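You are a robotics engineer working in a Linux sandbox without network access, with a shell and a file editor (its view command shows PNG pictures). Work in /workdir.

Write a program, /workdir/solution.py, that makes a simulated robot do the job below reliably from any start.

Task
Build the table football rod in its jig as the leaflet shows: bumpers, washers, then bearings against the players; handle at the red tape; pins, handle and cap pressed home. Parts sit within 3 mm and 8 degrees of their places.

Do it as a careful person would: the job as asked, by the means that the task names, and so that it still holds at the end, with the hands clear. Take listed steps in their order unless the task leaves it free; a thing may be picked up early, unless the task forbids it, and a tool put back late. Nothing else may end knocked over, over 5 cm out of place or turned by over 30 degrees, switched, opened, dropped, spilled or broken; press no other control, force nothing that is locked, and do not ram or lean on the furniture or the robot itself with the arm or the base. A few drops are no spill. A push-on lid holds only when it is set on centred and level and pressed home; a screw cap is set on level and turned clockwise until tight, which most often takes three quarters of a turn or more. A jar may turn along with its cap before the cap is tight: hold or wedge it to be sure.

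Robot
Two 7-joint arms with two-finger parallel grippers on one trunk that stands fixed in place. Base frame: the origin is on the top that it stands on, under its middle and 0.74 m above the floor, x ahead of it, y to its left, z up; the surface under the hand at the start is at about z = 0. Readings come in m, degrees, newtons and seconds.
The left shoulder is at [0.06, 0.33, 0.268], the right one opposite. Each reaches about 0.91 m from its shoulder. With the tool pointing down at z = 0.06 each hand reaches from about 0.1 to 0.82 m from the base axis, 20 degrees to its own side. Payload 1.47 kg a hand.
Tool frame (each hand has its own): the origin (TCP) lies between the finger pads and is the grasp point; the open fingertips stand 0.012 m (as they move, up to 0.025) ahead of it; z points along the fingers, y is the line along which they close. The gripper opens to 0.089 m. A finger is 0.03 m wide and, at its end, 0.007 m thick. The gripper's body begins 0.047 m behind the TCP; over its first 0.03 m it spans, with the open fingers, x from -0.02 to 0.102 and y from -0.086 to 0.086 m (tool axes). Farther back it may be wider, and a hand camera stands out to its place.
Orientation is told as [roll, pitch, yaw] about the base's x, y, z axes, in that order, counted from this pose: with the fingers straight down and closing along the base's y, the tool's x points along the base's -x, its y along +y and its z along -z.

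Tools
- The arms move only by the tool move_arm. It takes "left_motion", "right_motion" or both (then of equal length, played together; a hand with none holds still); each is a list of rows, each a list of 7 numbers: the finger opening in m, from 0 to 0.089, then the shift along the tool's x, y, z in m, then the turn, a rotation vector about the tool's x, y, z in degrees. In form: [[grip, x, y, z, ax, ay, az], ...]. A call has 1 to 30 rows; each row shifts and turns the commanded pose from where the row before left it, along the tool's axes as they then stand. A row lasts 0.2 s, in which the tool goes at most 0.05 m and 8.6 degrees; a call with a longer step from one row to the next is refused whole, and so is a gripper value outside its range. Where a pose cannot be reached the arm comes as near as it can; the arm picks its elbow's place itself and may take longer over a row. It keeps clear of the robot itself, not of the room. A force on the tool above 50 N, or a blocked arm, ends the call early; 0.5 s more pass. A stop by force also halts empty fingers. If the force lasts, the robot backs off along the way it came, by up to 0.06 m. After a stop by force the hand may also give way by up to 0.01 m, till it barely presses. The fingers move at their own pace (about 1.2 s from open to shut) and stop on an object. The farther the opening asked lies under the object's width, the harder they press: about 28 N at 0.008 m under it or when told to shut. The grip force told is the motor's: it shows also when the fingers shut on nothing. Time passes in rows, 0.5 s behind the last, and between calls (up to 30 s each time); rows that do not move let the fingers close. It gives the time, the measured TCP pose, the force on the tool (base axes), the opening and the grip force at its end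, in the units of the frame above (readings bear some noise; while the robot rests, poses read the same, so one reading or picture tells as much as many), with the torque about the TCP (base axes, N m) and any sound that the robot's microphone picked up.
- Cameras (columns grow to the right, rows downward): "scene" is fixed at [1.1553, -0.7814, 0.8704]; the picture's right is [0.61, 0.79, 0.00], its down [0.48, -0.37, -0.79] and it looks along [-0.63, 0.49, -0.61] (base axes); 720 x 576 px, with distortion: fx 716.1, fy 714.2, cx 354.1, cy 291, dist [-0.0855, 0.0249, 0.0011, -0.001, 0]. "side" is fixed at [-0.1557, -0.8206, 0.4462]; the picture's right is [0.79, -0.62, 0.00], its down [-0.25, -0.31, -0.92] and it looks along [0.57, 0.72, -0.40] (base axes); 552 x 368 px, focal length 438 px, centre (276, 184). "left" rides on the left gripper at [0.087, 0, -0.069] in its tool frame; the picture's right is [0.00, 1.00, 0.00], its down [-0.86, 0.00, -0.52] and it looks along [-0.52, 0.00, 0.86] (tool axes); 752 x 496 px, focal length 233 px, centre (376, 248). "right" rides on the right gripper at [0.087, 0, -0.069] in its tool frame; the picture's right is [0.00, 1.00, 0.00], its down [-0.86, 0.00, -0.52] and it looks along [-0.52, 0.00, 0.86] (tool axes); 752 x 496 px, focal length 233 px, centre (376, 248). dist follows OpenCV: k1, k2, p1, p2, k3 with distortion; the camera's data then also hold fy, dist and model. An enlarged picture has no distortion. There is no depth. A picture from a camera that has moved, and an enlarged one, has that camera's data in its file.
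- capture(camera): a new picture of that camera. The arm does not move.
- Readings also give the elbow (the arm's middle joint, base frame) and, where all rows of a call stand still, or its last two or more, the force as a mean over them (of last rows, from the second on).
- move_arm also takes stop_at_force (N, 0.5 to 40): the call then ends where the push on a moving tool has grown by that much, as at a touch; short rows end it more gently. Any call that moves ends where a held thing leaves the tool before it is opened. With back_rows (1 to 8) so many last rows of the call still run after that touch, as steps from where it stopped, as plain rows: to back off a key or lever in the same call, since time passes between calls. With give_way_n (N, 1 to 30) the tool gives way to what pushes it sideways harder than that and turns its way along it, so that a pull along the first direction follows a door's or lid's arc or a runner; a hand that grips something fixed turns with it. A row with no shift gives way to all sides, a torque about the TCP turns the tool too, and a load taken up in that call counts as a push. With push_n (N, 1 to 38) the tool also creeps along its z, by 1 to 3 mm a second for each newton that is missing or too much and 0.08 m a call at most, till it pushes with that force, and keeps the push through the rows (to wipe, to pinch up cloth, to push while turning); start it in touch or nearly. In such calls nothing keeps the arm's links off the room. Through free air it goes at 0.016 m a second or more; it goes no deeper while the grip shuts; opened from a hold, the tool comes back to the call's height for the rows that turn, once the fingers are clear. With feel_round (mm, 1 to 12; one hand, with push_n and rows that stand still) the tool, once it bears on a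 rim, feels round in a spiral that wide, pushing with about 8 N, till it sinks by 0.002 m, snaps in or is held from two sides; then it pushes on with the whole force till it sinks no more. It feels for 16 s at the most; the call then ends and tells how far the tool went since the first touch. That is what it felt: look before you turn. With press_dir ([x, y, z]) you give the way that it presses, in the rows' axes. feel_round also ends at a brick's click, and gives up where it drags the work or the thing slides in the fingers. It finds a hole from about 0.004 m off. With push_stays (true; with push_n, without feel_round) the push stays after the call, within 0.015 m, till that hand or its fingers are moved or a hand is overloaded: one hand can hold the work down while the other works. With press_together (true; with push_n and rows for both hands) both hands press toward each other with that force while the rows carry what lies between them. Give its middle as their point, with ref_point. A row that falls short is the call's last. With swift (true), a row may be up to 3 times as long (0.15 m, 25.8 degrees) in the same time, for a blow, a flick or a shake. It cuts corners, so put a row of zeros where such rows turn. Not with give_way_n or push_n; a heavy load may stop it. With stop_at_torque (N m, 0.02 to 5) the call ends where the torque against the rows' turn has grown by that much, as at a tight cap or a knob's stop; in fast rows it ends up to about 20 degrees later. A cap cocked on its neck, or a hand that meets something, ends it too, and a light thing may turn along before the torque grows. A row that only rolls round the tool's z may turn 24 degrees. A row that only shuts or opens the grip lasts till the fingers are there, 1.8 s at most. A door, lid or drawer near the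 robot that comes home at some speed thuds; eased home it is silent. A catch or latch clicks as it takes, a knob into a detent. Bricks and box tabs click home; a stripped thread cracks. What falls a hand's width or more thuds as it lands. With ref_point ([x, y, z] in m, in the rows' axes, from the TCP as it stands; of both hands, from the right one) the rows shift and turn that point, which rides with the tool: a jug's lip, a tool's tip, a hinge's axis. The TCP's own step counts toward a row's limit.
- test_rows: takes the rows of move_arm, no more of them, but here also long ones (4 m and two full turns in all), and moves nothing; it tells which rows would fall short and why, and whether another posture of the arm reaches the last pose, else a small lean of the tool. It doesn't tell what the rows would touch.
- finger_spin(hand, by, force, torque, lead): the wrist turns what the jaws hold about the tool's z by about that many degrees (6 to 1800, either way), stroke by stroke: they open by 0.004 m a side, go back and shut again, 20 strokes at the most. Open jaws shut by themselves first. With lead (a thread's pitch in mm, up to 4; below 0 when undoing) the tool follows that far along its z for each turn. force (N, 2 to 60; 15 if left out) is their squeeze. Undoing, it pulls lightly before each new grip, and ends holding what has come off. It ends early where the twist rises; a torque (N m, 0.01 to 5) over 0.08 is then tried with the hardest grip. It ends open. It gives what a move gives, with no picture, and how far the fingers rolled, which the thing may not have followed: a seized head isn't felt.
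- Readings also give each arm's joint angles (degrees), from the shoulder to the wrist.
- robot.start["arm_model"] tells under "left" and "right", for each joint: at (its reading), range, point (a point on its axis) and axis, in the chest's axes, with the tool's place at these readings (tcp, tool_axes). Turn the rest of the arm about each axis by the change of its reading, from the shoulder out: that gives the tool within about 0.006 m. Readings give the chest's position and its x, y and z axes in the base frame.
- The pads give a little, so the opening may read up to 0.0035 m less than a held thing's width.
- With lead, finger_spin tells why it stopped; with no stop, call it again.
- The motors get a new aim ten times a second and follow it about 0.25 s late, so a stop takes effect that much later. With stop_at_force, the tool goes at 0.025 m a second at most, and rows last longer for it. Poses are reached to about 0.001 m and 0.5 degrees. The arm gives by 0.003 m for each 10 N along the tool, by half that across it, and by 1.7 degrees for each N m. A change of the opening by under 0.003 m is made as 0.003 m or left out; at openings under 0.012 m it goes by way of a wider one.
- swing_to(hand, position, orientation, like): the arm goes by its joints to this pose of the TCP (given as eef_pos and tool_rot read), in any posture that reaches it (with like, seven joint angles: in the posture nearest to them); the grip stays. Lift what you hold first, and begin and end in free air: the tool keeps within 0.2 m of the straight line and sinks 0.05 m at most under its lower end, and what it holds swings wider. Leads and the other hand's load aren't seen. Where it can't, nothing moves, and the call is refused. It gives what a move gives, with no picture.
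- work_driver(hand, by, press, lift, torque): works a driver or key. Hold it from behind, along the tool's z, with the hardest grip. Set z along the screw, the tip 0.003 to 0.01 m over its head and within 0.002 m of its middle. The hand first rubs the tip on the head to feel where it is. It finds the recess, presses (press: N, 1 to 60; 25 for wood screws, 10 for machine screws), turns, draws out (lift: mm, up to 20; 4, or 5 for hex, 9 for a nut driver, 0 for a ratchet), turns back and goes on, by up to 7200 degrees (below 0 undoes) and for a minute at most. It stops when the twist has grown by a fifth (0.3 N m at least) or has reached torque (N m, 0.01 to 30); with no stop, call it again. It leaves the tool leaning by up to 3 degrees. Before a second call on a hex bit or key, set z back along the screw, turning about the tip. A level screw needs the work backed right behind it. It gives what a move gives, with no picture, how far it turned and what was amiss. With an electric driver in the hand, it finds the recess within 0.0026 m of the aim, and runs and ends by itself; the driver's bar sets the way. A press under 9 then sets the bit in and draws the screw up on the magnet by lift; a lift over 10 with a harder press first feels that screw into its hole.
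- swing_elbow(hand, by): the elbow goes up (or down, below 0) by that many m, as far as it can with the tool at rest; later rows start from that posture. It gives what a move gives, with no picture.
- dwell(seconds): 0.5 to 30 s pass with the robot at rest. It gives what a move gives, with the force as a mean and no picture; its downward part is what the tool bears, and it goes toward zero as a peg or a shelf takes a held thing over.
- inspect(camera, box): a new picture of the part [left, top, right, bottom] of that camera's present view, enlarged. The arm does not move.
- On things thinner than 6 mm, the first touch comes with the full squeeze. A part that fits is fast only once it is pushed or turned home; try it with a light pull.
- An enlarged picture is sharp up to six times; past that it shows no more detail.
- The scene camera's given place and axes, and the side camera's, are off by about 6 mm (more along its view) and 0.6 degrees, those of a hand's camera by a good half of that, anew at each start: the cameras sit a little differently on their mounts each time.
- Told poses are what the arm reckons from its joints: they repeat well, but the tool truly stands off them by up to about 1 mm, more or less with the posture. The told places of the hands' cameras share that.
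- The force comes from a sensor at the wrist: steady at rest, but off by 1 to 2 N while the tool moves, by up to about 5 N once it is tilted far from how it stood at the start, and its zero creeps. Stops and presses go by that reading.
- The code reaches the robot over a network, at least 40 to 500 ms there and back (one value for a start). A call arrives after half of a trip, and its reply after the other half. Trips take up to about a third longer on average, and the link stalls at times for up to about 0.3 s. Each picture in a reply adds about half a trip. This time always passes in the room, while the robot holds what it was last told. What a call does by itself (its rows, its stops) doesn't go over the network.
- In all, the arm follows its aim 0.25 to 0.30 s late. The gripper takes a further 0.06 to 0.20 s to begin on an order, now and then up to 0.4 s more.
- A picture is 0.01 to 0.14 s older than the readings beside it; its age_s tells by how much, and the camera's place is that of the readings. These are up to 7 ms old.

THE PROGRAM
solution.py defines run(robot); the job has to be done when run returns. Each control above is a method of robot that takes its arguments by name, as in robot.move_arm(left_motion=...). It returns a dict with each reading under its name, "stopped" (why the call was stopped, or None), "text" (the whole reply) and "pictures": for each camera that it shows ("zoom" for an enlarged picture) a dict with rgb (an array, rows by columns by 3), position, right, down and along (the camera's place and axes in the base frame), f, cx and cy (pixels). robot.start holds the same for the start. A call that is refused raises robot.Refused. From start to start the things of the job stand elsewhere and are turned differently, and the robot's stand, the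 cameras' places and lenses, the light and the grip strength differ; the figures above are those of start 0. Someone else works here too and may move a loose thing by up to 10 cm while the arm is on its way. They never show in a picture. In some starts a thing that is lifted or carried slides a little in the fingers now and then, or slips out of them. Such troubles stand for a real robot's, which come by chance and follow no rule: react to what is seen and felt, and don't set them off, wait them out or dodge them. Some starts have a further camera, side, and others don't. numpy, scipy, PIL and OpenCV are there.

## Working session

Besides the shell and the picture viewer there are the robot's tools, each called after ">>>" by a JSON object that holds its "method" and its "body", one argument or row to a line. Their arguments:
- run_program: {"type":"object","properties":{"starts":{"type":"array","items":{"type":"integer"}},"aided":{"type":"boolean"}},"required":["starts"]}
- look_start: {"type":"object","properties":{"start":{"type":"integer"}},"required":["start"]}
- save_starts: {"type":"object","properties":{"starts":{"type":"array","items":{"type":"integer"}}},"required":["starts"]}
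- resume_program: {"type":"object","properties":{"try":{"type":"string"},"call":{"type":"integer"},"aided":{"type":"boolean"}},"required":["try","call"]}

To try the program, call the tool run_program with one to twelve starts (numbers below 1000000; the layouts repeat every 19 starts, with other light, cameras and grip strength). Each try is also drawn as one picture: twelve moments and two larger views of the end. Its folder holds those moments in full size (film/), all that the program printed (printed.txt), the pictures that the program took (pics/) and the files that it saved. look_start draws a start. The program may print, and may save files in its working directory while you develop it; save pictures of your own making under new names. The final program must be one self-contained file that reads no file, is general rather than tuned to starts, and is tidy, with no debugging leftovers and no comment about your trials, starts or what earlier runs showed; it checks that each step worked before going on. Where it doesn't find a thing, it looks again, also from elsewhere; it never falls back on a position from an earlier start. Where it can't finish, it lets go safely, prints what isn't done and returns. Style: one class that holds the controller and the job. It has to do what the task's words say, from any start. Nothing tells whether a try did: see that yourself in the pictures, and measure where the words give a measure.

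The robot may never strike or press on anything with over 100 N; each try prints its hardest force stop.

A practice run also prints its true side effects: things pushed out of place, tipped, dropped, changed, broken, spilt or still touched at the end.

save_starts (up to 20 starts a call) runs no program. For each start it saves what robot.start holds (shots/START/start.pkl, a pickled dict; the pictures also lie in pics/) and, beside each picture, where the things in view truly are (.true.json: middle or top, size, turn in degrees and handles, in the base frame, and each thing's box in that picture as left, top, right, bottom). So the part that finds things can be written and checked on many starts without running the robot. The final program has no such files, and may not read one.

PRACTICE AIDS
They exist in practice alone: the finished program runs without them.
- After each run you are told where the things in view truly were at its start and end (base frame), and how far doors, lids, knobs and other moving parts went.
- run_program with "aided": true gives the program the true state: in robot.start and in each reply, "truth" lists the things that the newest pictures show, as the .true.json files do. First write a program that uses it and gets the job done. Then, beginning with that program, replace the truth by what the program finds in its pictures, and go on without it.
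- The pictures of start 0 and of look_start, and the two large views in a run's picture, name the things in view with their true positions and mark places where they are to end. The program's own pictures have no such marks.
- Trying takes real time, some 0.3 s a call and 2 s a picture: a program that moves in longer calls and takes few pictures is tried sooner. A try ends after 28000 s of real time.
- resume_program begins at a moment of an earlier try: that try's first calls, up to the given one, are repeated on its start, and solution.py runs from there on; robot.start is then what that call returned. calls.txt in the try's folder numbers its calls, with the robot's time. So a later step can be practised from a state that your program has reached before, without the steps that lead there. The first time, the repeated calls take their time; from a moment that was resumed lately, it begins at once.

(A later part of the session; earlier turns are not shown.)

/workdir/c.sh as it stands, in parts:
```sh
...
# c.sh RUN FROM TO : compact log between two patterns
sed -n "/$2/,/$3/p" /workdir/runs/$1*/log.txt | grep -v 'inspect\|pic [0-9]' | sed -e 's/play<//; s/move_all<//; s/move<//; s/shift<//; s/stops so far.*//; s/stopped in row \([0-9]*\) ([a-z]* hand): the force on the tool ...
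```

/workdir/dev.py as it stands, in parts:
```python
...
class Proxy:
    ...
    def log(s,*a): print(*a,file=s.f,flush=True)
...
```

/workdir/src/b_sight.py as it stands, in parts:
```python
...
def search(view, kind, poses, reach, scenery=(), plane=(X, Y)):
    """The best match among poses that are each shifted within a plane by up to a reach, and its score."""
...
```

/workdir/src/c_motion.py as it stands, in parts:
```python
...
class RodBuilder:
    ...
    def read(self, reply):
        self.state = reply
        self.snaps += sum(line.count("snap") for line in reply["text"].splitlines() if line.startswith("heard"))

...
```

```bash
cd /workdir; n=$(grep -n 'PLAN cap' runs/081_start317/log.txt | head -1 | cut -d: -f1); sed -n "$n,+75p" runs/081_start317/log.txt | sed -e 's/play<//; s/move_all<//; s/move<//; s/shift<//; s/stops so far.*//; s/, /,/g' | grep -v 'inspect\|settle \|glide' | cut -c1-170 | head -60
```

```text
  PLAN cap 1 right via [440.   0.  11.] 0.39 w22 dem0.00  tilt0
1181 1672s set_grip<pick<fetch<thread  R p[311.1,-501.6,116.2] r[0.3,-0.7,90.4] F[0.6,0.5,0.1] w40.5/0   
1182 1674s swing<travel<pick<fetch<thread  R p[472.6,-439.9,87.7] r[-0.1,-0.1,90.7] F[0.4,0.4,0.3] w40.5/0 q[-19,5,4,137,0,38,75]  
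1183 1676s travel<pick<fetch<thread  R p[472.8,-438.7,87.4] r[-0.1,-0.1,90.7] F[0.2,0.3,0.4] w40.5/0   
   pic 104
   fit cap v[104] m0.72 [472.4,-440.3,17.1] h-88.9 d [1.2,-0.1,0.0] [0.0,0.0,0.3]
   fit cap v[104] m0.72 [472.4,-440.4,17.1] h-88.9 d [-0.3,-0.1,0.0] [0.0,0.0,0.3]
1185 1678s settle<pick  R p[472.7,-440.0,67.8] r[0.0,-0.1,91.2] F[0.4,0.3,0.6] w40.5/0   
1186 1679s pick {'stop_at_force': 4.0} R p[472.9,-440.1,55.6] r[0.0,-0.1,91.2] F[0.4,0.2,0.4] w40.5/0   
1187 1680s settle<pick  R p[473.0,-440.1,55.8] r[-0.1,-0.1,91.2] F[0.5,0.4,0.3] w40.5/0   
1188 1682s pick {'stop_at_force': 4.0} R p[472.5,-440.1,37.1] r[0.0,-0.1,91.2] F[0.2,0.2,0.3] w40.5/0   
1189 1683s settle<pick  R p[472.7,-440.1,37.4] r[-0.1,-0.1,91.2] F[0.2,0.2,0.2] w40.5/0   
1190 1684s set_grip<pick<fetch<thread  R p[472.7,-440.1,37.3] r[0.0,-0.1,91.2] F[0.0,0.1,0.3] w21.9/23   
1191 1685s pick  R p[472.9,-440.4,49.3] r[0.0,-0.1,91.2] F[0.5,0.3,0.0] w21.9/22   
1192 1686s pick  R p[472.8,-440.2,87.3] r[-0.1,-0.1,91.2] F[0.4,0.5,0.0] w21.9/23   
1198 1696s travel<put_down<fetch<thread  R p[440.2,0.0,81.5] r[0.0,0.0,90.2] F[0.5,0.3,0.2] w21.9/23   
   pic 105
   fit cap v[105] m0.55 [439.8,0.7,60.7] h-89.8 d [-0.9,0.1,0.6] [0.0,0.0,0.0]
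   fit cap v[105] m0.57 [439.8,1.1,60.3] h-89.8 d [-1.3,0.0,2.5] [-0.0,-0.3,0.0]
  INHAND cap ok [-0.9  0.1  0.6] 0.0
1200 1698s put_down  R p[440.5,-0.0,39.5] r[-0.1,-0.1,90.2] F[0.3,0.2,0.5] w21.9/23   
1201 1700s put_down {'stop_at_force': 2.0} R p[440.7,0.4,31.5] r[0.0,0.0,90.2] F[0.6,0.4,0.4] w21.9/22  STOP stopped in row 9 (right hand): the force on the tool changed 
1202 1701s ease_off<put_down  R p[440.7,0.4,31.5] r[0.0,0.0,90.2] F[0.5,0.3,0.4] w21.9/23   
1203 1702s set_grip<release<put_down<fetch  R p[440.6,0.4,32.4] r[0.0,0.0,90.2] F[0.5,0.3,0.4] w33.7/0   
1204 1703s release  R p[440.9,0.3,47.5] r[-0.1,-0.1,90.2] F[0.4,0.4,0.1] w33.7/0   
1205 1704s release  R p[440.2,-0.3,81.7] r[0.0,-0.1,90.2] F[0.5,0.3,0.1] w33.7/0   
  PLAN cap 1 left direct 1.01 w22 dem0.12  tilt0
1206 1707s swing<travel<park<pick<fetch  R p[506.1,-291.9,168.8] r[0.2,1.4,100.1] F[0.3,0.0,0.3] w33.7/0 q[13,0,-7,127,-2,53,86]  
1207 1709s swing<travel<park<pick<fetch  R p[381.7,-522.2,232.6] r[1.1,0.8,109.7] F[0.3,0.4,0.5] w33.7/0 q[-32,-18,2,135,-1,64,40]  
1208 1712s swing<travel<park<pick<fetch  R p[180.1,-600.3,270.6] r[0.1,-0.1,120.0] F[0.6,0.4,0.4] w33.7/0 q[-66,-36,0,142,0,74,-6]  
1209 1712s travel<park<pick<fetch  R p[180.2,-600.3,270.7] r[0.1,-0.1,120.0] F[0.6,0.4,0.3] w33.7/0   
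1210 1714s set_grip<pick<fetch<thread  L p[179.5,600.0,270.4] r[0.0,0.1,-119.9] F[0.4,-0.8,-1.3] w42.0/0   
1211 1715s swing<travel<pick<fetch<thread  L p[407.2,482.4,229.1] r[15.8,-5.2,-117.8] F[0.9,-1.4,-0.9] w42.0/0 q[-32,-20,0,139,19,59,21]  
1212 1718s swing<travel<pick<fetch<thread  L p[507.4,249.4,169.9] r[17.3,-21.9,-109.5] F[0.7,-1.7,-0.6] w42.0/0 q[-1,-4,2,136,39,44,48]  
1213 1719s swing<travel<pick<fetch<thread  L p[439.4,11.3,80.0] r[0.0,-29.8,-90.1] F[0.1,-1.9,-0.6] w42.0/0 q[34,13,1,133,57,29,75]  
1214 1721s travel<pick<fetch<thread  L p[439.6,11.2,80.4] r[0.1,-29.9,-90.2] F[0.5,-1.5,-0.6] w42.0/0   
   pic 106
   fit cap v[106] m0.77 [440.8,-0.6,11.1] h-90.5 d [1.6,0.5,0.0] [0.0,0.0,-0.5]
   fit cap v[106] m0.77 [440.8,-0.6,11.1] h-90.5 d [0.2,0.5,0.0] [0.0,0.0,-0.5]
1216 1722s settle<pick  L p[440.9,9.2,60.6] r[0.0,-29.9,-90.7] F[0.7,-1.4,-0.4] w42.0/0   
1217 1723s pick {'stop_at_force': 4.0} L p[440.5,8.2,48.4] r[0.0,-29.9,-90.7] F[0.5,-1.6,-0.3] w42.0/0   
1218 1724s settle<pick  L p[440.7,8.3,48.6] r[0.0,-29.9,-90.7] F[0.5,-1.8,-0.3] w42.0/0   
1221 1728s pick {'stop_at_force': 4.0} L p[440.0,8.8,30.7] r[0.0,-29.9,-90.7] F[0.5,-1.5,-0.6] w42.0/0   
1222 1729s settle<pick  L p[439.9,8.9,30.7] r[0.0,-29.9,-90.7] F[0.5,-1.4,-0.6] w42.0/0   
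1228 1735s set_grip<pick<fetch<thread  L p[440.4,9.7,30.5] r[0.0,-29.9,-90.7] F[0.6,-1.4,-0.3] w21.9/27   
1229 1736s pick  L p[440.2,9.8,42.6] r[0.0,-29.9,-90.7] F[0.6,-1.4,-0.8] w21.9/28   
1230 1737s pick  L p[439.9,9.7,80.8] r[0.0,-29.9,-90.7] F[0.8,-1.5,-0.6] w21.9/27   
1236 1747s travel<carry<thread<fit_pair  L p[307.5,394.6,114.7] r[0.3,-29.9,-89.9] F[0.7,-1.8,-0.7] w21.9/27   
   pic 107
   fit cap v[107] m0.25 [307.9,384.3,95.7] h-89.8 d [-0.3,-0.1,-0.3] [0.0,-0.1,0.0]
   fit cap v[107] m0.26 [307.9,384.7,96.5] h-89.8 d [0.4,-0.1,0.1] [-0.0,-2.8,0.0]
  INHAND cap SLID [0. 0. 0.] 0.0
```

```bash
cd /workdir && grep -h 'PLAN cap\|INHAND cap' runs/081_start317/log.txt | cut -c1-80 | head -14; echo; for r in 080_start311 080_start305 081_start327 081_start313; do grep -h 'PLAN cap\|INHAND cap' runs/$r/log.txt | cut -c1-70 | tr '\n' ';'; echo; done; cat vw.py | head -20; python3 vw.py 081_start317 107 106 105 c3 w420 >/dev/null
```

```text
  PLAN cap 1 right via [440.   0.  11.] 0.39 w22 dem0.00  tilt0
  INHAND cap ok [-0.9  0.1  0.6] 0.0
  PLAN cap 1 left direct 1.01 w22 dem0.12  tilt0
  INHAND cap SLID [0. 0. 0.] 0.0
  INHAND cap ok [-0.1 -0.  -0.1] 0.1
  PLAN cap 1 left direct 0.81 w22 dem0.12  tilt0
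  INHAND cap SLID [0. 0. 0.] 0.0
  INHAND cap ok [ 0.1 -0.1  0.1] 0.1
  PLAN cap 1 left direct 0.81 w22 dem0.12  tilt0
  INHAND cap SLID [0. 0. 0.] 0.0
  INHAND cap ok [-0.1 -0.1  0.2] 0.3
  PLAN cap 1 left direct 0.81 w22 dem0.12  tilt0
  INHAND cap SLID [0. 0. 0.] 0.0
  INHAND cap ok [-0.2 -0.   0.2] 0.5

  PLAN cap 1 right via [440.   0.  11.] 0.39 w22 dem0.00  tilt0;  INHAND cap ok [-1.3 -0.1  0.6] 0.1;  PLAN cap 1 left direct 1.03 w22 dem0.12  tilt0;  INHAND cap ok [-0.3 -0.1 -0.1] 0.1;  INHAND cap ok [-0.2 -0.2  0.2] 0.3;
  PLAN cap 1 right via [440.   0.  11.] 0.39 w22 dem0.00  tilt0;  INHAND cap ok [-1.4 -0.2  0.8] 0.0;  PLAN cap 1 right direct 1.02 w22 dem0.06  tilt0;  INHAND cap ok [-0.1 -0.3  0.2] 0.1;  INHAND cap ok [-0.1 -0.1 -0.1] 0.1;
  PLAN cap 1 right via [440.  80.  11.] 0.39 w22 dem0.00  tilt0;  INHAND cap ok [-0.3  0.3  0.3] 0.1;  PLAN cap 1 left direct 1.05 w22 dem0.00  tilt0;  INHAND cap ok [0.3 0.3 0.3] 0.1;  INHAND cap ok [-0.1  0.1 -0. ] 0.1;
  PLAN cap 1 right via [440.   0.  11.] 0.39 w22 dem0.00  tilt0;  INHAND cap ok [-0.4  0.2  0.4] 0.0;  PLAN cap 1 left direct 1.01 w22 dem0.12  tilt0;  INHAND cap SLID [0. 0. 0.] 0.0;  INHAND cap ok [-0.1 -0.1  0. ] 0.2;  PLAN cap 1 left direct 0.81 w22 dem0.12  tilt0;  INHAND cap SLID [0. 0. 0.] 0.0;  INHAND cap ok [-0.2  0.   0. ] 0.3;  PLAN cap 1 left direct 0.81 w22 dem0.12  tilt0;  INHAND cap ok [-0.1  0.1 -0.7] 0.8;  INHAND cap ok [-0.3 -0.  -0. ] 0.3;
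# vw.py RUN n n n [-c cols] : views with the fitted outlines (each fit its own tile), 'r' suffix = raw
from off import *
run=sys.argv[1]; F=fits_of(run) if glob.glob(f'/workdir/runs/{run}*/fits.pkl') else []; ims=[];L=[]; cols=4; w=320
for a in sys.argv[2:]:
    if a[0]=='c': cols=int(a[1:]); continue
    if a[0]=='w': w=int(a[1:]); continue
    n=int(a.rstrip('rl')); v=vload(run,n); fs=[f for f in F if f[0]==n]
    if a.endswith('l'): fs=fs[-1:]
    if a.endswith('r') or not fs: ims.append(v.d['rgb']); L.append(n); continue
    for f in fs: ims.append(overlay(v,[(f[1],f[3])])); L.append('%d %s %.2f'%(n,f[1],f[4]))
sheet(ims,cols,w,labels=L)
```

View /workdir/pics/m0.png

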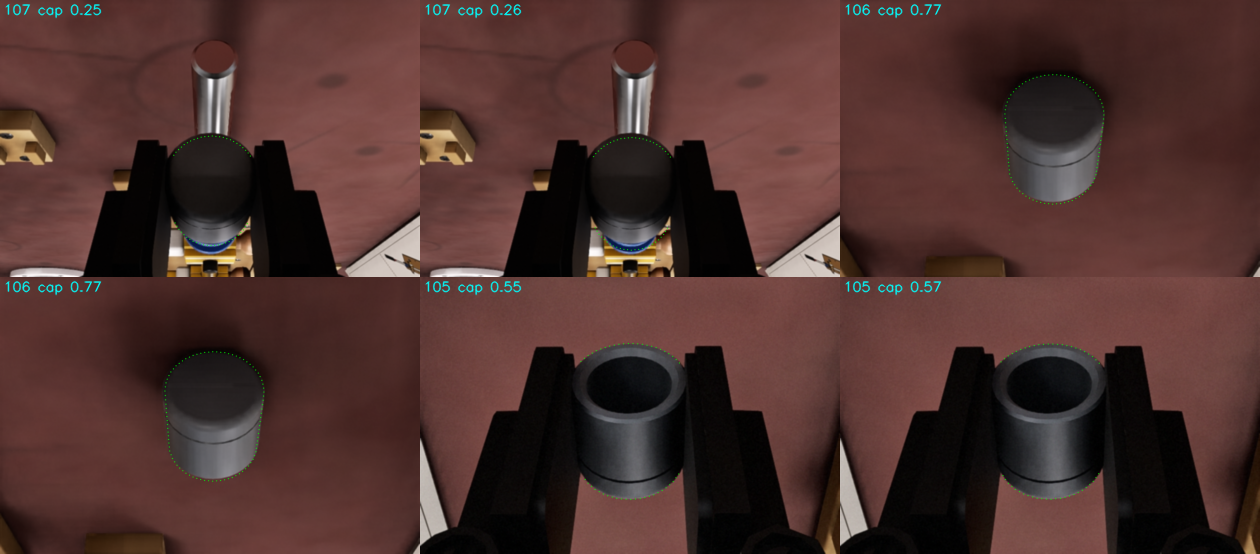

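```bash
cd /workdir && sed -n '1,/^@lru_cache/p' src/b_sight.py | cut -c1-170 | sed -n '1,175p'
```

```text
def tone(rgb):
    """Brightness and two hues on a log scale, on which light and colour cast only add a constant."""
    mix = np.array([[0.2, 1.0, 0.0], [0.2, -1.0, 1.0], [0.2, 0.0, -1.0]], np.float32)
    return np.log(np.asarray(rgb, np.float32) + 10.0) @ mix


TONES = {name: tone(rgb) for name, rgb in COLOURS.items()}
MAIN_COLOURS = ["table", "wood", "yellow", "white", "black", "blue", "grey", "red"]
CELL, STRIDE = 0.002, 3


def likeness(seen, expected):
    """1 where a contrast is the expected one, 0 where there is none, below 0 where it is opposite."""
    return 2.0 * (seen * expected).sum(-1) / ((seen ** 2).sum(-1) + (expected ** 2).sum(-1) + 1e-6)


def sample(image, pixels):
    flat = pixels.reshape(pixels.shape[0], -1, 2).astype(np.float32)
    values = cv2.remap(image, flat[..., 0], flat[..., 1], cv2.INTER_LINEAR, borderMode=cv2.BORDER_REPLICATE)
    return values.reshape(*pixels.shape[:-1], -1)


def depth_of(view, points):
    return (points - spot(view.pose)) @ axis(view.pose, 2)


def in_view(view, points, margin=2.0):
    pixels = project(view, points)
    return ((pixels > margin) & (pixels < view.size - margin)).all(-1) & (depth_of(view, points) > 0.02)


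def first_hits(view, pixels, solids):
    """Which of the solids, pairs of a pose and a piece, each line of sight meets first (-1 for none), and how far off."""
    rays, eye = sight(view, pixels), spot(view.pose)
    rays /= np.linalg.norm(rays, axis=1, keepdims=True)
    nearest, owner = np.full(len(rays), np.inf), np.full(len(rays), -1)
    for index, (pose, part) in enumerate(solids):
        middle = placed(pose, part.middle) - eye
        close = np.flatnonzero(middle @ middle - (rays @ middle) ** 2 < ((part.high - part.low) ** 2).sum() / 4)
        if len(close):
            normals = part.planes[:, :3] @ pose[:3, :3].T
            slopes = rays[close] @ normals.T + 1e-12
            ways = (normals @ (spot(pose) - eye) - part.planes[:, 3]) / slopes
            enter = np.where(slopes < 0, ways, 0.0).max(1)
            hit = (enter < np.where(slopes > 0, ways, np.inf).min(1)) & (enter < nearest[close])
            nearest[close[hit]], owner[close[hit]] = enter[hit], index
    return owner, nearest


def outline(view, kind, pose, scenery=()):
    """The edges that a thing shows in a view: points in its frame, outward normals in the picture,
    pixels to the metre, and the contrasts across them for each of its shades and each ground behind."""
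    pieces = DRAWINGS[kind]
    spacing = np.clip(np.linalg.norm(pieces[0].high - pieces[0].low) / 40, 0.0008, 0.005)
    points, normals, owners = [np.zeros((0, 3))], [np.zeros((0, 2))], [np.zeros(0, int)]
    for index, part in enumerate(pieces):
        corners = placed(pose, part.corners)
        if depth_of(view, corners).min() < 0.02:
            continue
        pixels = project(view, corners)
        ring = cv2.convexHull(pixels.astype(np.float32), returnPoints=False)[:, 0]
        after = np.roll(ring, -1)
        sides = pixels[after] - pixels[ring]
        lengths = np.linalg.norm(sides, axis=1) + 1e-9
        ends = np.cumsum(lengths)
        count = max(12, int(ends[-1] * depth_of(view, corners).mean() / view.f / spacing))
        along = (np.arange(count) + 0.5) * ends[-1] / count
        side = np.searchsorted(ends, along)
        share = ((ends[side] - along) / lengths[side])[:, None]
        points.append(part.corners[ring[side]] * share + part.corners[after[side]] * (1 - share))
        normals.append(sides[side][:, ::-1] * [1, -1] / lengths[side, None])
        owners.append(np.full(count, index))
    points, normals, owners = map(np.concatenate, (points, normals, owners))
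    shown = in_view(view, placed(pose, points))
    points, normals, owners = points[shown], normals[shown], owners[shown]
    pixels = project(view, placed(pose, points))
    scale = view.f / depth_of(view, placed(pose, points))
    solids = [(pose, part) for part in pieces] + list(scenery) + view.hidden
    step = normals * scale[:, None] * 0.0004
    inner, outer = first_hits(view, np.concatenate([pixels - step, pixels + step]), solids)[0].reshape(2, -1)
    tones = np.array([TONES[part.colour] for _, part in solids] + [TONES["table"]])
    ground = np.where((outer < 0)[:, None], TONES["wood"], tones[outer])
    contrasts = np.stack([tones[owners] - X * shade - behind for shade in SHADES.get(kind, (0.0,))
                          for behind in (tones[outer], ground)], 1)
    kept = (inner == owners) & (outer < len(solids) - len(view.hidden)) & (np.linalg.norm(contrasts[:, 0], axis=1) > 0.2)
    return SimpleNamespace(points=points[kept], normals=normals[kept], scale=scale[kept], contrasts=contrasts[kept],
                           share=kept.sum() / max(1, kept.sum() + (~shown).sum()))


def agreement(image, edges, pixels, across):
    """How well the picture shows the edges' contrasts at pixels, given as edges by trials by 2."""
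    step = (edges.normals * np.maximum(1.2, across * edges.scale)[:, None])[:, None]
    seen = sample(image, pixels - step) - sample(image, pixels + step)
    return likeness(seen[:, :, None], edges.contrasts[:, None]).max(2)


def search(view, kind, poses, reach, scenery=(), plane=(X, Y)):
    """The best match among poses that are each shifted within a plane by up to a reach, and its score."""
    step = max(0.0015, reach / 8)
    line = np.arange(-reach, reach + 1e-6, step)
    shifts = np.stack(np.meshgrid(line, line), -1).reshape(-1, 2)
    best = poses[0], -1.0
    for pose in poses:
        edges = outline(view, kind, pose, scenery)
        if len(edges.points) >= 10:
            points = placed(pose, edges.points)
            pixels = project(view, points)
            slopes = np.stack([project(view, points + way * 0.001) - pixels for way in plane], 1) / 0.001
            scores = agreement(view.tones, edges, pixels[:, None] + shifts @ slopes, step).mean(0)
            scores *= min(1.0, edges.share + 0.3)
            if scores.max() > best[1]:
                best = shifted(pose, shifts[scores.argmax()] @ np.array(plane)), float(scores.max())
    return best


def trace(view, edges, pose, reach):
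    """Where the picture shows each edge, within a reach of its place, and how surely."""
    offsets = np.linspace(-reach, reach, 25)
    pixels = project(view, placed(pose, edges.points))[:, None] + (
        edges.normals * edges.scale[:, None])[:, None] * offsets[:, None]
    step = (edges.normals * np.maximum(0.8, 0.00025 * edges.scale)[:, None])[:, None]
    rise = np.linalg.norm(sample(view.smooth, pixels - step) - sample(view.smooth, pixels + step), axis=2)
    sure = np.maximum(agreement(view.tones, edges, pixels, 0.0008), 0.0)
    merit = np.sqrt(rise) * sure ** 2 * np.exp(-0.3 * (offsets / reach) ** 2)
    near = np.abs(offsets - offsets[merit.argmax(1)][:, None]) <= np.maximum(0.0005, 1.5 / edges.scale)[:, None]
    weights = near * rise ** 4 + 1e-9
    weights /= weights.sum(1, keepdims=True)
    return (pixels * weights[..., None]).sum(1), (sure * weights).sum(1)


def fit(views, kind, pose, spread, scenery=(), axes=np.eye(3), reach=0.003):
    """Fits a thing's pose to its edges in some views; returns the pose and a mark from 0 to 1.

    The spread tells how far it may be off along and about the axes, in mm and degrees."""
    sigma = np.array(spread, float) * ([MM] * 3 + [np.pi / 180] * 3)
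    pivot = frame(spot(pose), axes)
    values = np.zeros(6)

    def moved(values):
        return pivot @ twist(values * sigma) @ inverse(pivot) @ pose

    def misses(trial, found):
        return np.concatenate([((project(view, placed(trial, edges.points)) - pixels) * edges.normals).sum(1)
                               / edges.scale for view, edges, pixels, _ in found])

    for width in np.geomspace(reach, 0.0012, 3 if reach < 0.005 else 5):
        found = [(view, outline(view, kind, moved(values), scenery)) for view in views]
        found = [(view, edges, *trace(view, edges, moved(values), width)) for view, edges in found if len(edges.points)]
        if sum(len(edges.points) for _, edges, _, _ in found) < 10:
            return pose, 0.0
        sure = np.concatenate([row[3] for row in found])
        for _ in range(4):
            miss = misses(moved(values), found)
            slopes = np.column_stack([(misses(moved(values + 0.01 * step), found) - miss) / 0.01 if free else 0 * miss
                                      for step, free in zip(np.eye(6), sigma)])
            weights = sure ** 2 / (1.0 + (miss / (width / 3)) ** 2) * 12.0 / len(miss) / 0.0003 ** 2
            values -= np.linalg.solve(slopes.T * weights @ slopes + np.eye(6), slopes.T @ (weights * miss) + values)
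    loose = 0.0005 + 0.5 / np.concatenate([edges.scale for _, edges, _, _ in found])
    return moved(values), float(np.mean(sure / (1.0 + (misses(moved(values), found) / loose) ** 4)))


@lru_cache(maxsize=None)
```

```bash
cd /workdir && cat > t41.py <<'E'
import glob,re,collections,numpy as np
D=collections.defaultdict(list)
for f in sorted(glob.glob('runs/0[5-8]*/log.txt')):
    if f[5:8]<'057': continue
    L=open(f).read().split('\n')
    for i,l in enumerate(L):
        if l.startswith('  INHAND'):
            k=l.split()[1]; ms=[float(re.search(r' m([-\d.]+)',x).group(1)) for x in L[i-2:i] if x.startswith('   fit')]
            v=re.search(r'v\[(\d+)\]',L[i-1])
            if len(ms)==2: D[k].append((ms[0],ms[1],'SLID' in l,f[5:17],v.group(1),l.split(None,3)[3]))
for k,r in D.items():
    ok=np.array([x[0] for x in r if not x[2]]); print(k,len(ok),np.percentile(ok,[0,3,10,50]).round(2))
    for x in [x for x in r if x[2]][:7]: print('    ',*x[:2],*x[3:])
E
python3 t41.py
```

```text
chest 139 [0.49 0.55 0.57 0.83]
player 102 [0.5  0.55 0.59 0.7 ]
     0.2 0.8 080_start308 32 [  3.1   0.4 -13.2] 17.3
pin 250 [0.2  0.24 0.36 0.64]
     0.25 0.56 058_start275 30 [-1.   0.1  2.9] 37.8
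     0.29 0.4 061_start295 46 [0.2 0.1 3.2] 12.6
     0.22 0.51 061_start295 49 [-3.8  0.1  5.2] 31.1
     0.51 0.6 061_start295 87 [-3.7  0.2  5. ] 9.8
     0.31 0.73 061_start296 69 [-2.8 -0.1  3.5] 30.7
     0.39 0.72 061_start296 75 [-4.1 -0.2  4.7] 25.6
     0.23 0.41 062_start289 67 [ 2.3  0.  -2.5] 25.6
bumper 132 [0.45 0.83 0.86 0.9 ]
     0.36 0.89 077_start285 78 [ 2.2 -0.1 -5. ] 23.7
     0.03 0.47 077_start285 82 [-7.3  1.7  0.5] 15.6
washer 147 [0.36 0.46 0.52 0.86]
     0.33 0.38 061_start287 91 [0. 0. 0.] 0.0
     0.29 0.4 061_start287 95 [ 0.7 -0.   4.7] 25.6
     0.28 0.39 061_start287 96 [-4.7  0.1  9.7] 21.3
     0.23 0.05 061_start297 87 [0. 0. 0.] 0.0
     0.22 0.06 061_start297 91 [0. 0. 0.] 0.0
     0.27 0.06 061_start297 95 [0. 0. 0.] 0.0
     0.21 0.33 061_start297 98 [0. 0. 0.] 0.0
bearing 121 [0.57 0.64 0.73 0.83]
     0.43 0.85 061_start295 117 [-0.5  0.1  6.8] 3.6
handle 55 [0.58 0.59 0.61 0.86]
     0.55 0.82 061_start287 118 [-4.8 -0.3  2.2] 1.5
     0.59 0.85 066_start298 101 [-4.1 -0.2  2.3] 0.5
     0.54 0.82 080_start316 132 [-4.9 -0.5  1.9] 1.5
cap 95 [0.36 0.38 0.4  0.57]
     0.33 0.36 066_start298 113 [0. 0. 0.] 0.0
     0.5 0.59 066_start299 125 [-0.2  0.2  1.7] 26.8
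     0.14 0.29 066_start299 126 [0. 0. 0.] 0.0
     0.32 0.28 081_start313 171 [0. 0. 0.] 0.0
     0.31 0.25 081_start313 178 [0. 0. 0.] 0.0
     0.25 0.26 081_start317 107 [0. 0. 0.] 0.0
     0.26 0.31 081_start317 114 [0. 0. 0.] 0.0
```

```bash
cd /workdir && ls && wc -l src/*.py && ls runs 2>/dev/null | tail -5
```

```text
__pycache__
build.sh
c.sh
cal0_0.npy
cal0_1.npy
dev.py
dev_a.py
dev_collect.py
dev_d.py
dev_r.py
dev_t.py
e1.py
e2.py
e3.py
ed.py
kin.py
lg.sh
lib0.py
mont.py
off.py
pics
runs
shots
solution.py
src
src_bak1
src_bak2
src_bak3
src_bak4
src_bak5
src_bak6
src_bak7
start0
t1.py
t10.py
t11.py
t12.py
t13.py
t14.py
t15.py
t16.py
t17.py
t18.py
t19.py
t2.py
t20.py
t21.py
t22.py
t23.py
t24.py
t25.py
t26.py
t27.py
t28.py
t29.py
t3.py
t30.py
t31.py
t32.py
t33.py
t34.py
t35.py
t36.py
t37.py
t38.py
t39.py
t4.py
t40.py
t41.py
t5.py
t6.py
t7.py
t8.py
t9.py
top.py
tr.py
v.py
vw.py
   158 src/a_head.py
   195 src/b_shapes.py
   313 src/b_sight.py
   397 src/c_motion.py
   303 src/d_vision.py
   342 src/e_handling.py
   426 src/f_job.py
     4 src/z_run.py
  2138 total
081_start313
081_start317
081_start327
081_start331
081_start335
```

```bash
cd /workdir && cat src/b_shapes.py
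```

```text
def piece(colour, corners, solid=True, radius=0.0):
    """A convex piece of a drawing, from its corners in mm. Markings are not solid."""
    corners = np.array(corners, float) * MM
    low, high = corners.min(0), corners.max(0)
    return SimpleNamespace(colour=colour, corners=corners, solid=solid, radius=radius * MM, low=low, high=high,
                           middle=(low + high) / 2, planes=np.unique(ConvexHull(corners).equations.round(7), axis=0))


def block(colour, x, y, z, solid=True):
    x, y, z = [(-side, side) if np.isscalar(side) else side for side in (x, y, z)]
    return piece(colour, [(a, b, c) for a in x for b in y for c in z], solid)


def gap_to(pose, part, point):
    """From the box round a piece to a point, in the piece's axes."""
    local = (point - spot(pose)) @ pose[:3, :3]
    return local - np.clip(local, part.low, part.high)


def circle(radius, count=28):
    angles = np.linspace(0.0, 2 * np.pi, count, endpoint=False)
    return radius * np.column_stack([np.cos(angles), np.sin(angles)])


def turned(colour, profile, z=0.0, solid=True):
    """A piece that is round about x, from pairs of x and radius."""
    corners = [(x, a, z + b) for x, radius in profile for a, b in circle(radius)]
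    return piece(colour, corners, solid, max(radius for _, radius in profile))


def dot(colour, x, y, z, radius):
    return piece(colour, [(x + a, y + b, z + c) for a, b in circle(radius, 20) for c in (-0.1, 0.1)], False)


def jaws(profile):
    """The two halves of a V block, from pairs of x and z."""
    return [piece("yellow", [(sign * x, y, z) for x, z in profile for y in (-19.8, 19.8)]) for sign in (-1, 1)]


def corners_of(kind, pose=np.eye(4)):
    return placed(pose, np.concatenate([part.corners for part in DRAWINGS[kind]]))


def extent(kind):
    """The middle of a thing in its own frame, and the radius round it."""
    corners = corners_of(kind)
    middle = (corners.min(0) + corners.max(0)) / 2
    return middle, float(np.linalg.norm(corners - middle, axis=1).max())


def askew(kind, pose):
    """Whether a part that has a right way up lies otherwise."""
    return kind in HALVES and slope(axis(pose, 2)) < 84.0


def half_length(kind):
    return max(part.high[0] for part in DRAWINGS[kind])


# The kit. Players and chests have their origin under the pin hole and x toward the head; round parts
# have x along their axis, toward the pin's point and toward the mouth of the cap and of the handle.
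STATIONS = (-170, 0, 170)
SCREWS = np.array([(x, y, 12.0) for x in (-62.0, 38.0) for y in (-85.0, 85.0)]) * MM
NESTS = [(kind, x, y, wide, long) for x in (-34, 34)
         for kind, y, wide, long in (("bumper", 117, 17, 15), ("washer", 69, 18.5, 6.5), ("bearing", 21, 23.5, 18))]
NESTS += [("cap", 34, -52, 15, 15), ("handle", -34, -80, 19, 59)]
MARKINGS = [turned("red", [(-365, 8.1), (-345, 8.1)], solid=False)] + [dot("black", x, 0, 8, 2.6) for x in STATIONS]
DRAWINGS = {
    "player": [block("yellow", 20, 15, (0, 6.5)), *jaws([(4.6, 6.5), (4.6, 9.3), (10.2, 15), (20, 15), (20, 6.5)]),
               dot("black", 0, 0, 6.5, 2.8), block("white", (-35.4, -20.7), 12.5, (8, 23.6)),
               block("yellow", (-58.8, -35.4), 8.4, (11, 20)), block("black", (-72.3, -58.8), 10.6, (9.5, 22)),
               turned("skin", [(24, 6), (30, 10), (37.6, 10.2)], 15.5),
               turned("hair", [(37.6, 10.5), (42.5, 9), (46.2, 4)], 15.5)],
    "chest": [*jaws([(4.6, 8), (4.6, 5.6), (10.2, 0), (19.8, 0), (19.8, 8)]), block("yellow", 19.8, 14.8, (8, 13.7)),
              dot("black", 0, 0, 13.7, 2.9), block("white", 18.8, (8, 12), (13.6, 13.8), False),
              block("white", 18.8, (-12, -8), (13.6, 13.8), False)],
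    "pin": [turned("black", [(-4, 5.3), (-3.2, 6), (4, 6)]), turned("steel", [(4, 2.15), (31.3, 2.15), (33, 1)])],
    "bumper": [turned("black", [(-11, 13), (11, 13)])],
    "washer": [turned("white", [(-2.5, 14.5), (2.5, 14.5)])],
    "bearing": [turned("blue", [(-14, 19.6), (-10.8, 19.6)]), turned("blue", [(-10.8, 14), (10.8, 14)]),
                turned("blue", [(10.8, 19.6), (14, 19.6)])],
    "cap": [turned("grey", [(-10.8, 11.1), (10.8, 11.1)])],
    "handle": [turned("black", [(-54.5, 14.8), (54.5, 14.8)])],
    "rod": [turned("steel", [(x, 7.9), (x + 110, 7.9)]) for x in range(-440, 440, 110)] + MARKINGS,
    "markings": MARKINGS,
    "gleam": [turned("steel", [(x, 6.4), (x + 55, 6.4)]) for x in range(-440, 440, 55)] + MARKINGS[:1],
    "rest": [block("wood", 15, 25, (0, 14))] + [block("wood", x, 10, (14, 26)) for x in ((-15, -9), (9, 15))],
    "jig": [block("wood", (-73, 60), 215, (0, 12))]
           + [block("wood", 24, (y - 19, y + 19), (12, 30)) for y in STATIONS]
           + [block("wood", (51, 59), (y - 10, y + 10), (12, 47)) for y in STATIONS],
    "screw": [dot("screw", 0, 0, 0, 4)],
    "tray": [block("wood", 66, 142, (0, 6))]
            + [block("wood", (x - wide, x + wide), (y - long, y + long), (6, 11)) for _, x, y, wide, long in NESTS],
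    "pin block": [block("wood", 14, 58, (0, 20))] + [dot("black", 0, y, 20, 3) for y in (-36, 0, 36)]
                 + [dot("screw", 0, y, 20, 4) for y in (-51, 51)],
    "dish": [piece("white", [(x + 22 * np.sign(x), y + 22 * np.sign(y), z) for x, y in circle(10, 18) @ turn(Z, 5)[:2, :2]
                             for z in (2, 18)]),
             turned("white", [(x, y) for x, y in circle(17.5, 18) if y > 1], 20.5)],
    "leaflet": [piece("white", [(x, y, z) for x, z in ((0, 0), (148, 264), (148, 0)) for y in (-210, 210)])],
}
COLOURS = {"table": (112, 74, 68), "wood": (187, 152, 95), "yellow": (215, 180, 45), "white": (225, 225, 225),
           "black": (24, 21, 21), "blue": (50, 90, 170), "grey": (130, 130, 133), "steel": (150, 145, 145),
           "screw": (150, 150, 155), "skin": (225, 175, 140), "hair": (55, 38, 32), "red": (200, 40, 35)}
SHADES = {"washer": (0.0, 0.35, 0.65)}

# How many of each there are, the mark of a sure match, and the patch that gives one away: its colours,
# its size and its place on the thing (mm).
KIT = {kind: SimpleNamespace(count=count, sure=sure, colours=colours.split(), size=size, patch=patch)
       for kind, count, sure, colours, size, patch in (
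           ("jig", 1, 0.4, "wood", (133, 430), (-6.5, 0, 12)),
           ("leaflet", 1, 0.5, "white", (30, 400), (15, 0, 20)),
           ("tray", 1, 0.4, "wood", (132, 284), (0, 0, 6)),
           ("rod", 1, 0.4, "red", (14, 18), (-355, 0, 0)),
           ("player", 3, 0.36, "yellow wood", (34, 34), (0, 0, 10)),
           ("chest", 3, 0.36, "yellow wood white", (38, 38), (0, 0, 10)),
           ("pin block", 1, 0.45, "wood", (28, 116), (0, 0, 20)),
           ("rest", 2, 0.45, "wood", (30, 50), (0, 0, 14)),
           ("dish", 1, 0.4, "white grey", (60, 60), (0, 0, 18)),
           ("bearing", 2, 0.45, "blue", (28, 28), (0, 0, 0)),
           ("handle", 1, 0.5, "black", (100, 100), (0, 0, 0)),
           ("bumper", 2, 0.6, "black", (22, 22), (0, 0, 0)),
           ("washer", 2, 0.55, "white grey", (14, 14), (0, 0, 0)),
           ("cap", 1, 0.42, "grey", (18, 18), (0, 0, 0)),
           ("pin", 3, 0.58, "black", (9, 9), (0, 0, 0)))}
FIXTURES = ("jig", "leaflet", "tray", "pin block", "rest", "dish")
IN_TRAY = ("bumper", "washer", "bearing", "cap", "handle")
HALVES = ("player", "chest")
ONE_WAY = ("cap", "handle")

# For the larger things, the turns that are tried (to either side, and their step) and the shifts (m).
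SWEEPS = {"jig": (12.0, 1.5, 0.02), "leaflet": (9.0, 3.0, 0.08), "tray": (12.0, 2.0, 0.02), "rod": (6.0, 0.5, 0.006),
          "pin block": (12.0, 4.0, 0.012), "rest": (6.0, 6.0, 0.018), "dish": (45.0, 10.0, 0.01),
          "handle": (180.0, 10.0, 0.02)}

# How the parts lie when they are the right way up, and how those stand that have fallen on an end.
LIES = {kind: frame() for kind in KIT}
LIES.update({kind: frame(Z * DRAWINGS[kind][0].high[2], turn(Z, -90.0 if kind == "cap" else 90.0)) for kind in IN_TRAY},
            pin=frame(Z * 0.0065, turn(Y, 8.0)), rod=frame(Z * 0.022, turn(Z, 90.0)))
UPENDED = {kind: frame(Z * half_length(kind), turn(Y, 90.0)) for kind in IN_TRAY[:4]}
END_FOR_END = frame(axes=turn(Z, 180.0))

# The rolls and turns after which a part looks much the same.
VARIANTS = {"player": list(product(range(0, 360, 90), [0])), "chest": list(product((0, 180), (0, 90)))}

# Ways to take a part that lies with its x level: the closing line's turn from its y, its width there,
# the gripped spot along x and up, how far the tips pass it, the least height of the tips over the
# table (all mm), the hand's pitches, how far off the pad's middle the spot may be, and a demerit.
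# A part sits exactly in the jaws only in the way without demerit; the others serve to fetch it out.
LEANS = (0, -15, 15, -30, 30)
GRIPS = {
    "player": [(0, 40, (0, 10), 7, 1.0, LEANS, 0, 0.0), (0, 25, (-39, 16), 7, 1.0, LEANS[:3], 0, 0.15),
               (0, 21, (-66, 16), 7, 1.0, LEANS, 8, 0.4)],
    "chest": [(0, 30, (0, 12), 3.2, 8.8, (0,), 0, 0.0), (0, 40, (0, 5), 4, 0.6, LEANS, 9, 0.1),
              (90, 40, (0, 7), 5, 0.6, LEANS, 9, 0.1)],
    "pin": [(0, 12, (0, 0), 5, 0.3, (-8, 0, -15), 0, 0.0), (0, 4.3, (24, 0), 2.4, 0.3, (0,), 0, 0.3)]
           + [(yaw, 12, (0, 0), 3.2, 0.3, LEANS + (-45, 45), 9, 0.1 + abs(yaw) / 120) for yaw in (0, 15, -15, 30, -30)]
           + [(yaw, 8.4, (0, -0.6), -2.0, 0.3, (0, -10, 10, -16, 16, -21, 21, -26, 26, -32, 32, -38, 38), 10.5,
               0.3 + abs(yaw - 90) / 100) for yaw in range(66, 115, 6)],
    "bumper": [(0, 26, (0, 0), 6, 1.0, LEANS, 0, 0.0)],
    "washer": [(0, 29, (0, 0), 7, 1.0, LEANS, 0, 0.0)],
    "bearing": [(0, 39, (0, 0), 9, 1.0, LEANS, 0, 0.0)],
    "cap": [(0, 22, (0, 0), 5, 1.0, LEANS, 0, 0.0)],
    "handle": [(0, 30, (0, 0), 7, 1.0, LEANS, 0, 0.0)],
}
UPENDED_GRIPS = {kind: [(yaw, GRIPS[kind][0][1], (0, 0), depth, 0.0, (-20, -30), aside, 0.0) for yaw in range(0, 180, 30)]
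                 for kind, depth, aside in (("bumper", 5, 0), ("washer", 3, 11.5), ("bearing", 9, 0), ("cap", 5, 0))}
SQUEEZE = {"bumper": 0.003}
OPEN_RINGS = ((0.005, 0.004), (0.011, 0.004), (0.018, 0.008), (0.028, 0.018), (0.02, 0.042))
HOVER = 0.05
DESCENT = (0.009, 0.018, 0.028, 0.04)
ARM_ROOM = 0.128
FREE_HOP, LOADED_HOP = (50, 50, 50, 60, 90, 90, 170), (18, 18, 18, 24, 30, 30, 60)

# Routes to try: how far the tool rises at both ends, and how high and how far along it draws in toward the shoulder.
DETOURS = [(0, 0, 0), (0, 0.12, 0.5), (0.04, 0, 0), (0.04, 0.16, 0.5), (0.1, 0, 0), (0.08, 0.22, 0.5), (0.15, 0.3, 0.5)]
DETOURS += [(rise, hub, share) for rise, hub in ((0, 0.14), (0.05, 0.2), (0.12, 0.36)) for share in (0.25, 0.75, 0.1, 0.9)]
FAIR, TIGHT = 0.2, 0.12

# Places in the jig and on the rod (m): heights over the table, and distances from the rod's middle.
PLAYER_FLOOR, ROD_HEIGHT, CHEST_TOP = 0.030, 0.0455, 0.060
ROD_END = 0.440
SEATS = {"bumper": 0.201, "washer": 0.2145, "bearing": 0.231, "cap": 0.435, "handle": 0.425}
THREAD = {"bumper": 0.026, "washer": 0.02, "bearing": 0.03, "cap": 0.0145, "handle": 0.066}
ON_ROD = (3, 0.5, 0.3, 0, 0.5, 0.5)
FINGER_EDGE = 0.015
PRESS, PUSH_FITS = 34.0, 5
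GIVE = 0.0003
PECKS = ((0, 0), (0, 1.3), (0, -1.3), (-1.3, 0), (1.3, 0), (0, 2.6), (0, -2.6), (-1.3, 1.3), (-1.3, -1.3), (1.3, 1.3),
         (1.3, -1.3), (-2.6, 0), (2.6, 0))

# Where the hands stand to look over the table: how far ahead, how far to their sides, and their pitch.
YAWS, SLANTS = range(0, 360, 30), (0.0, 15.0, 30.0)
STANDS = ((0.42, 0.25, 12.0), (0.25, 0.18, 0.0))
OTHER_STANDS = ((0.34, 0.14, 12.0), (0.42, 0.42, 12.0), (0.26, 0.34, 0.0))
```

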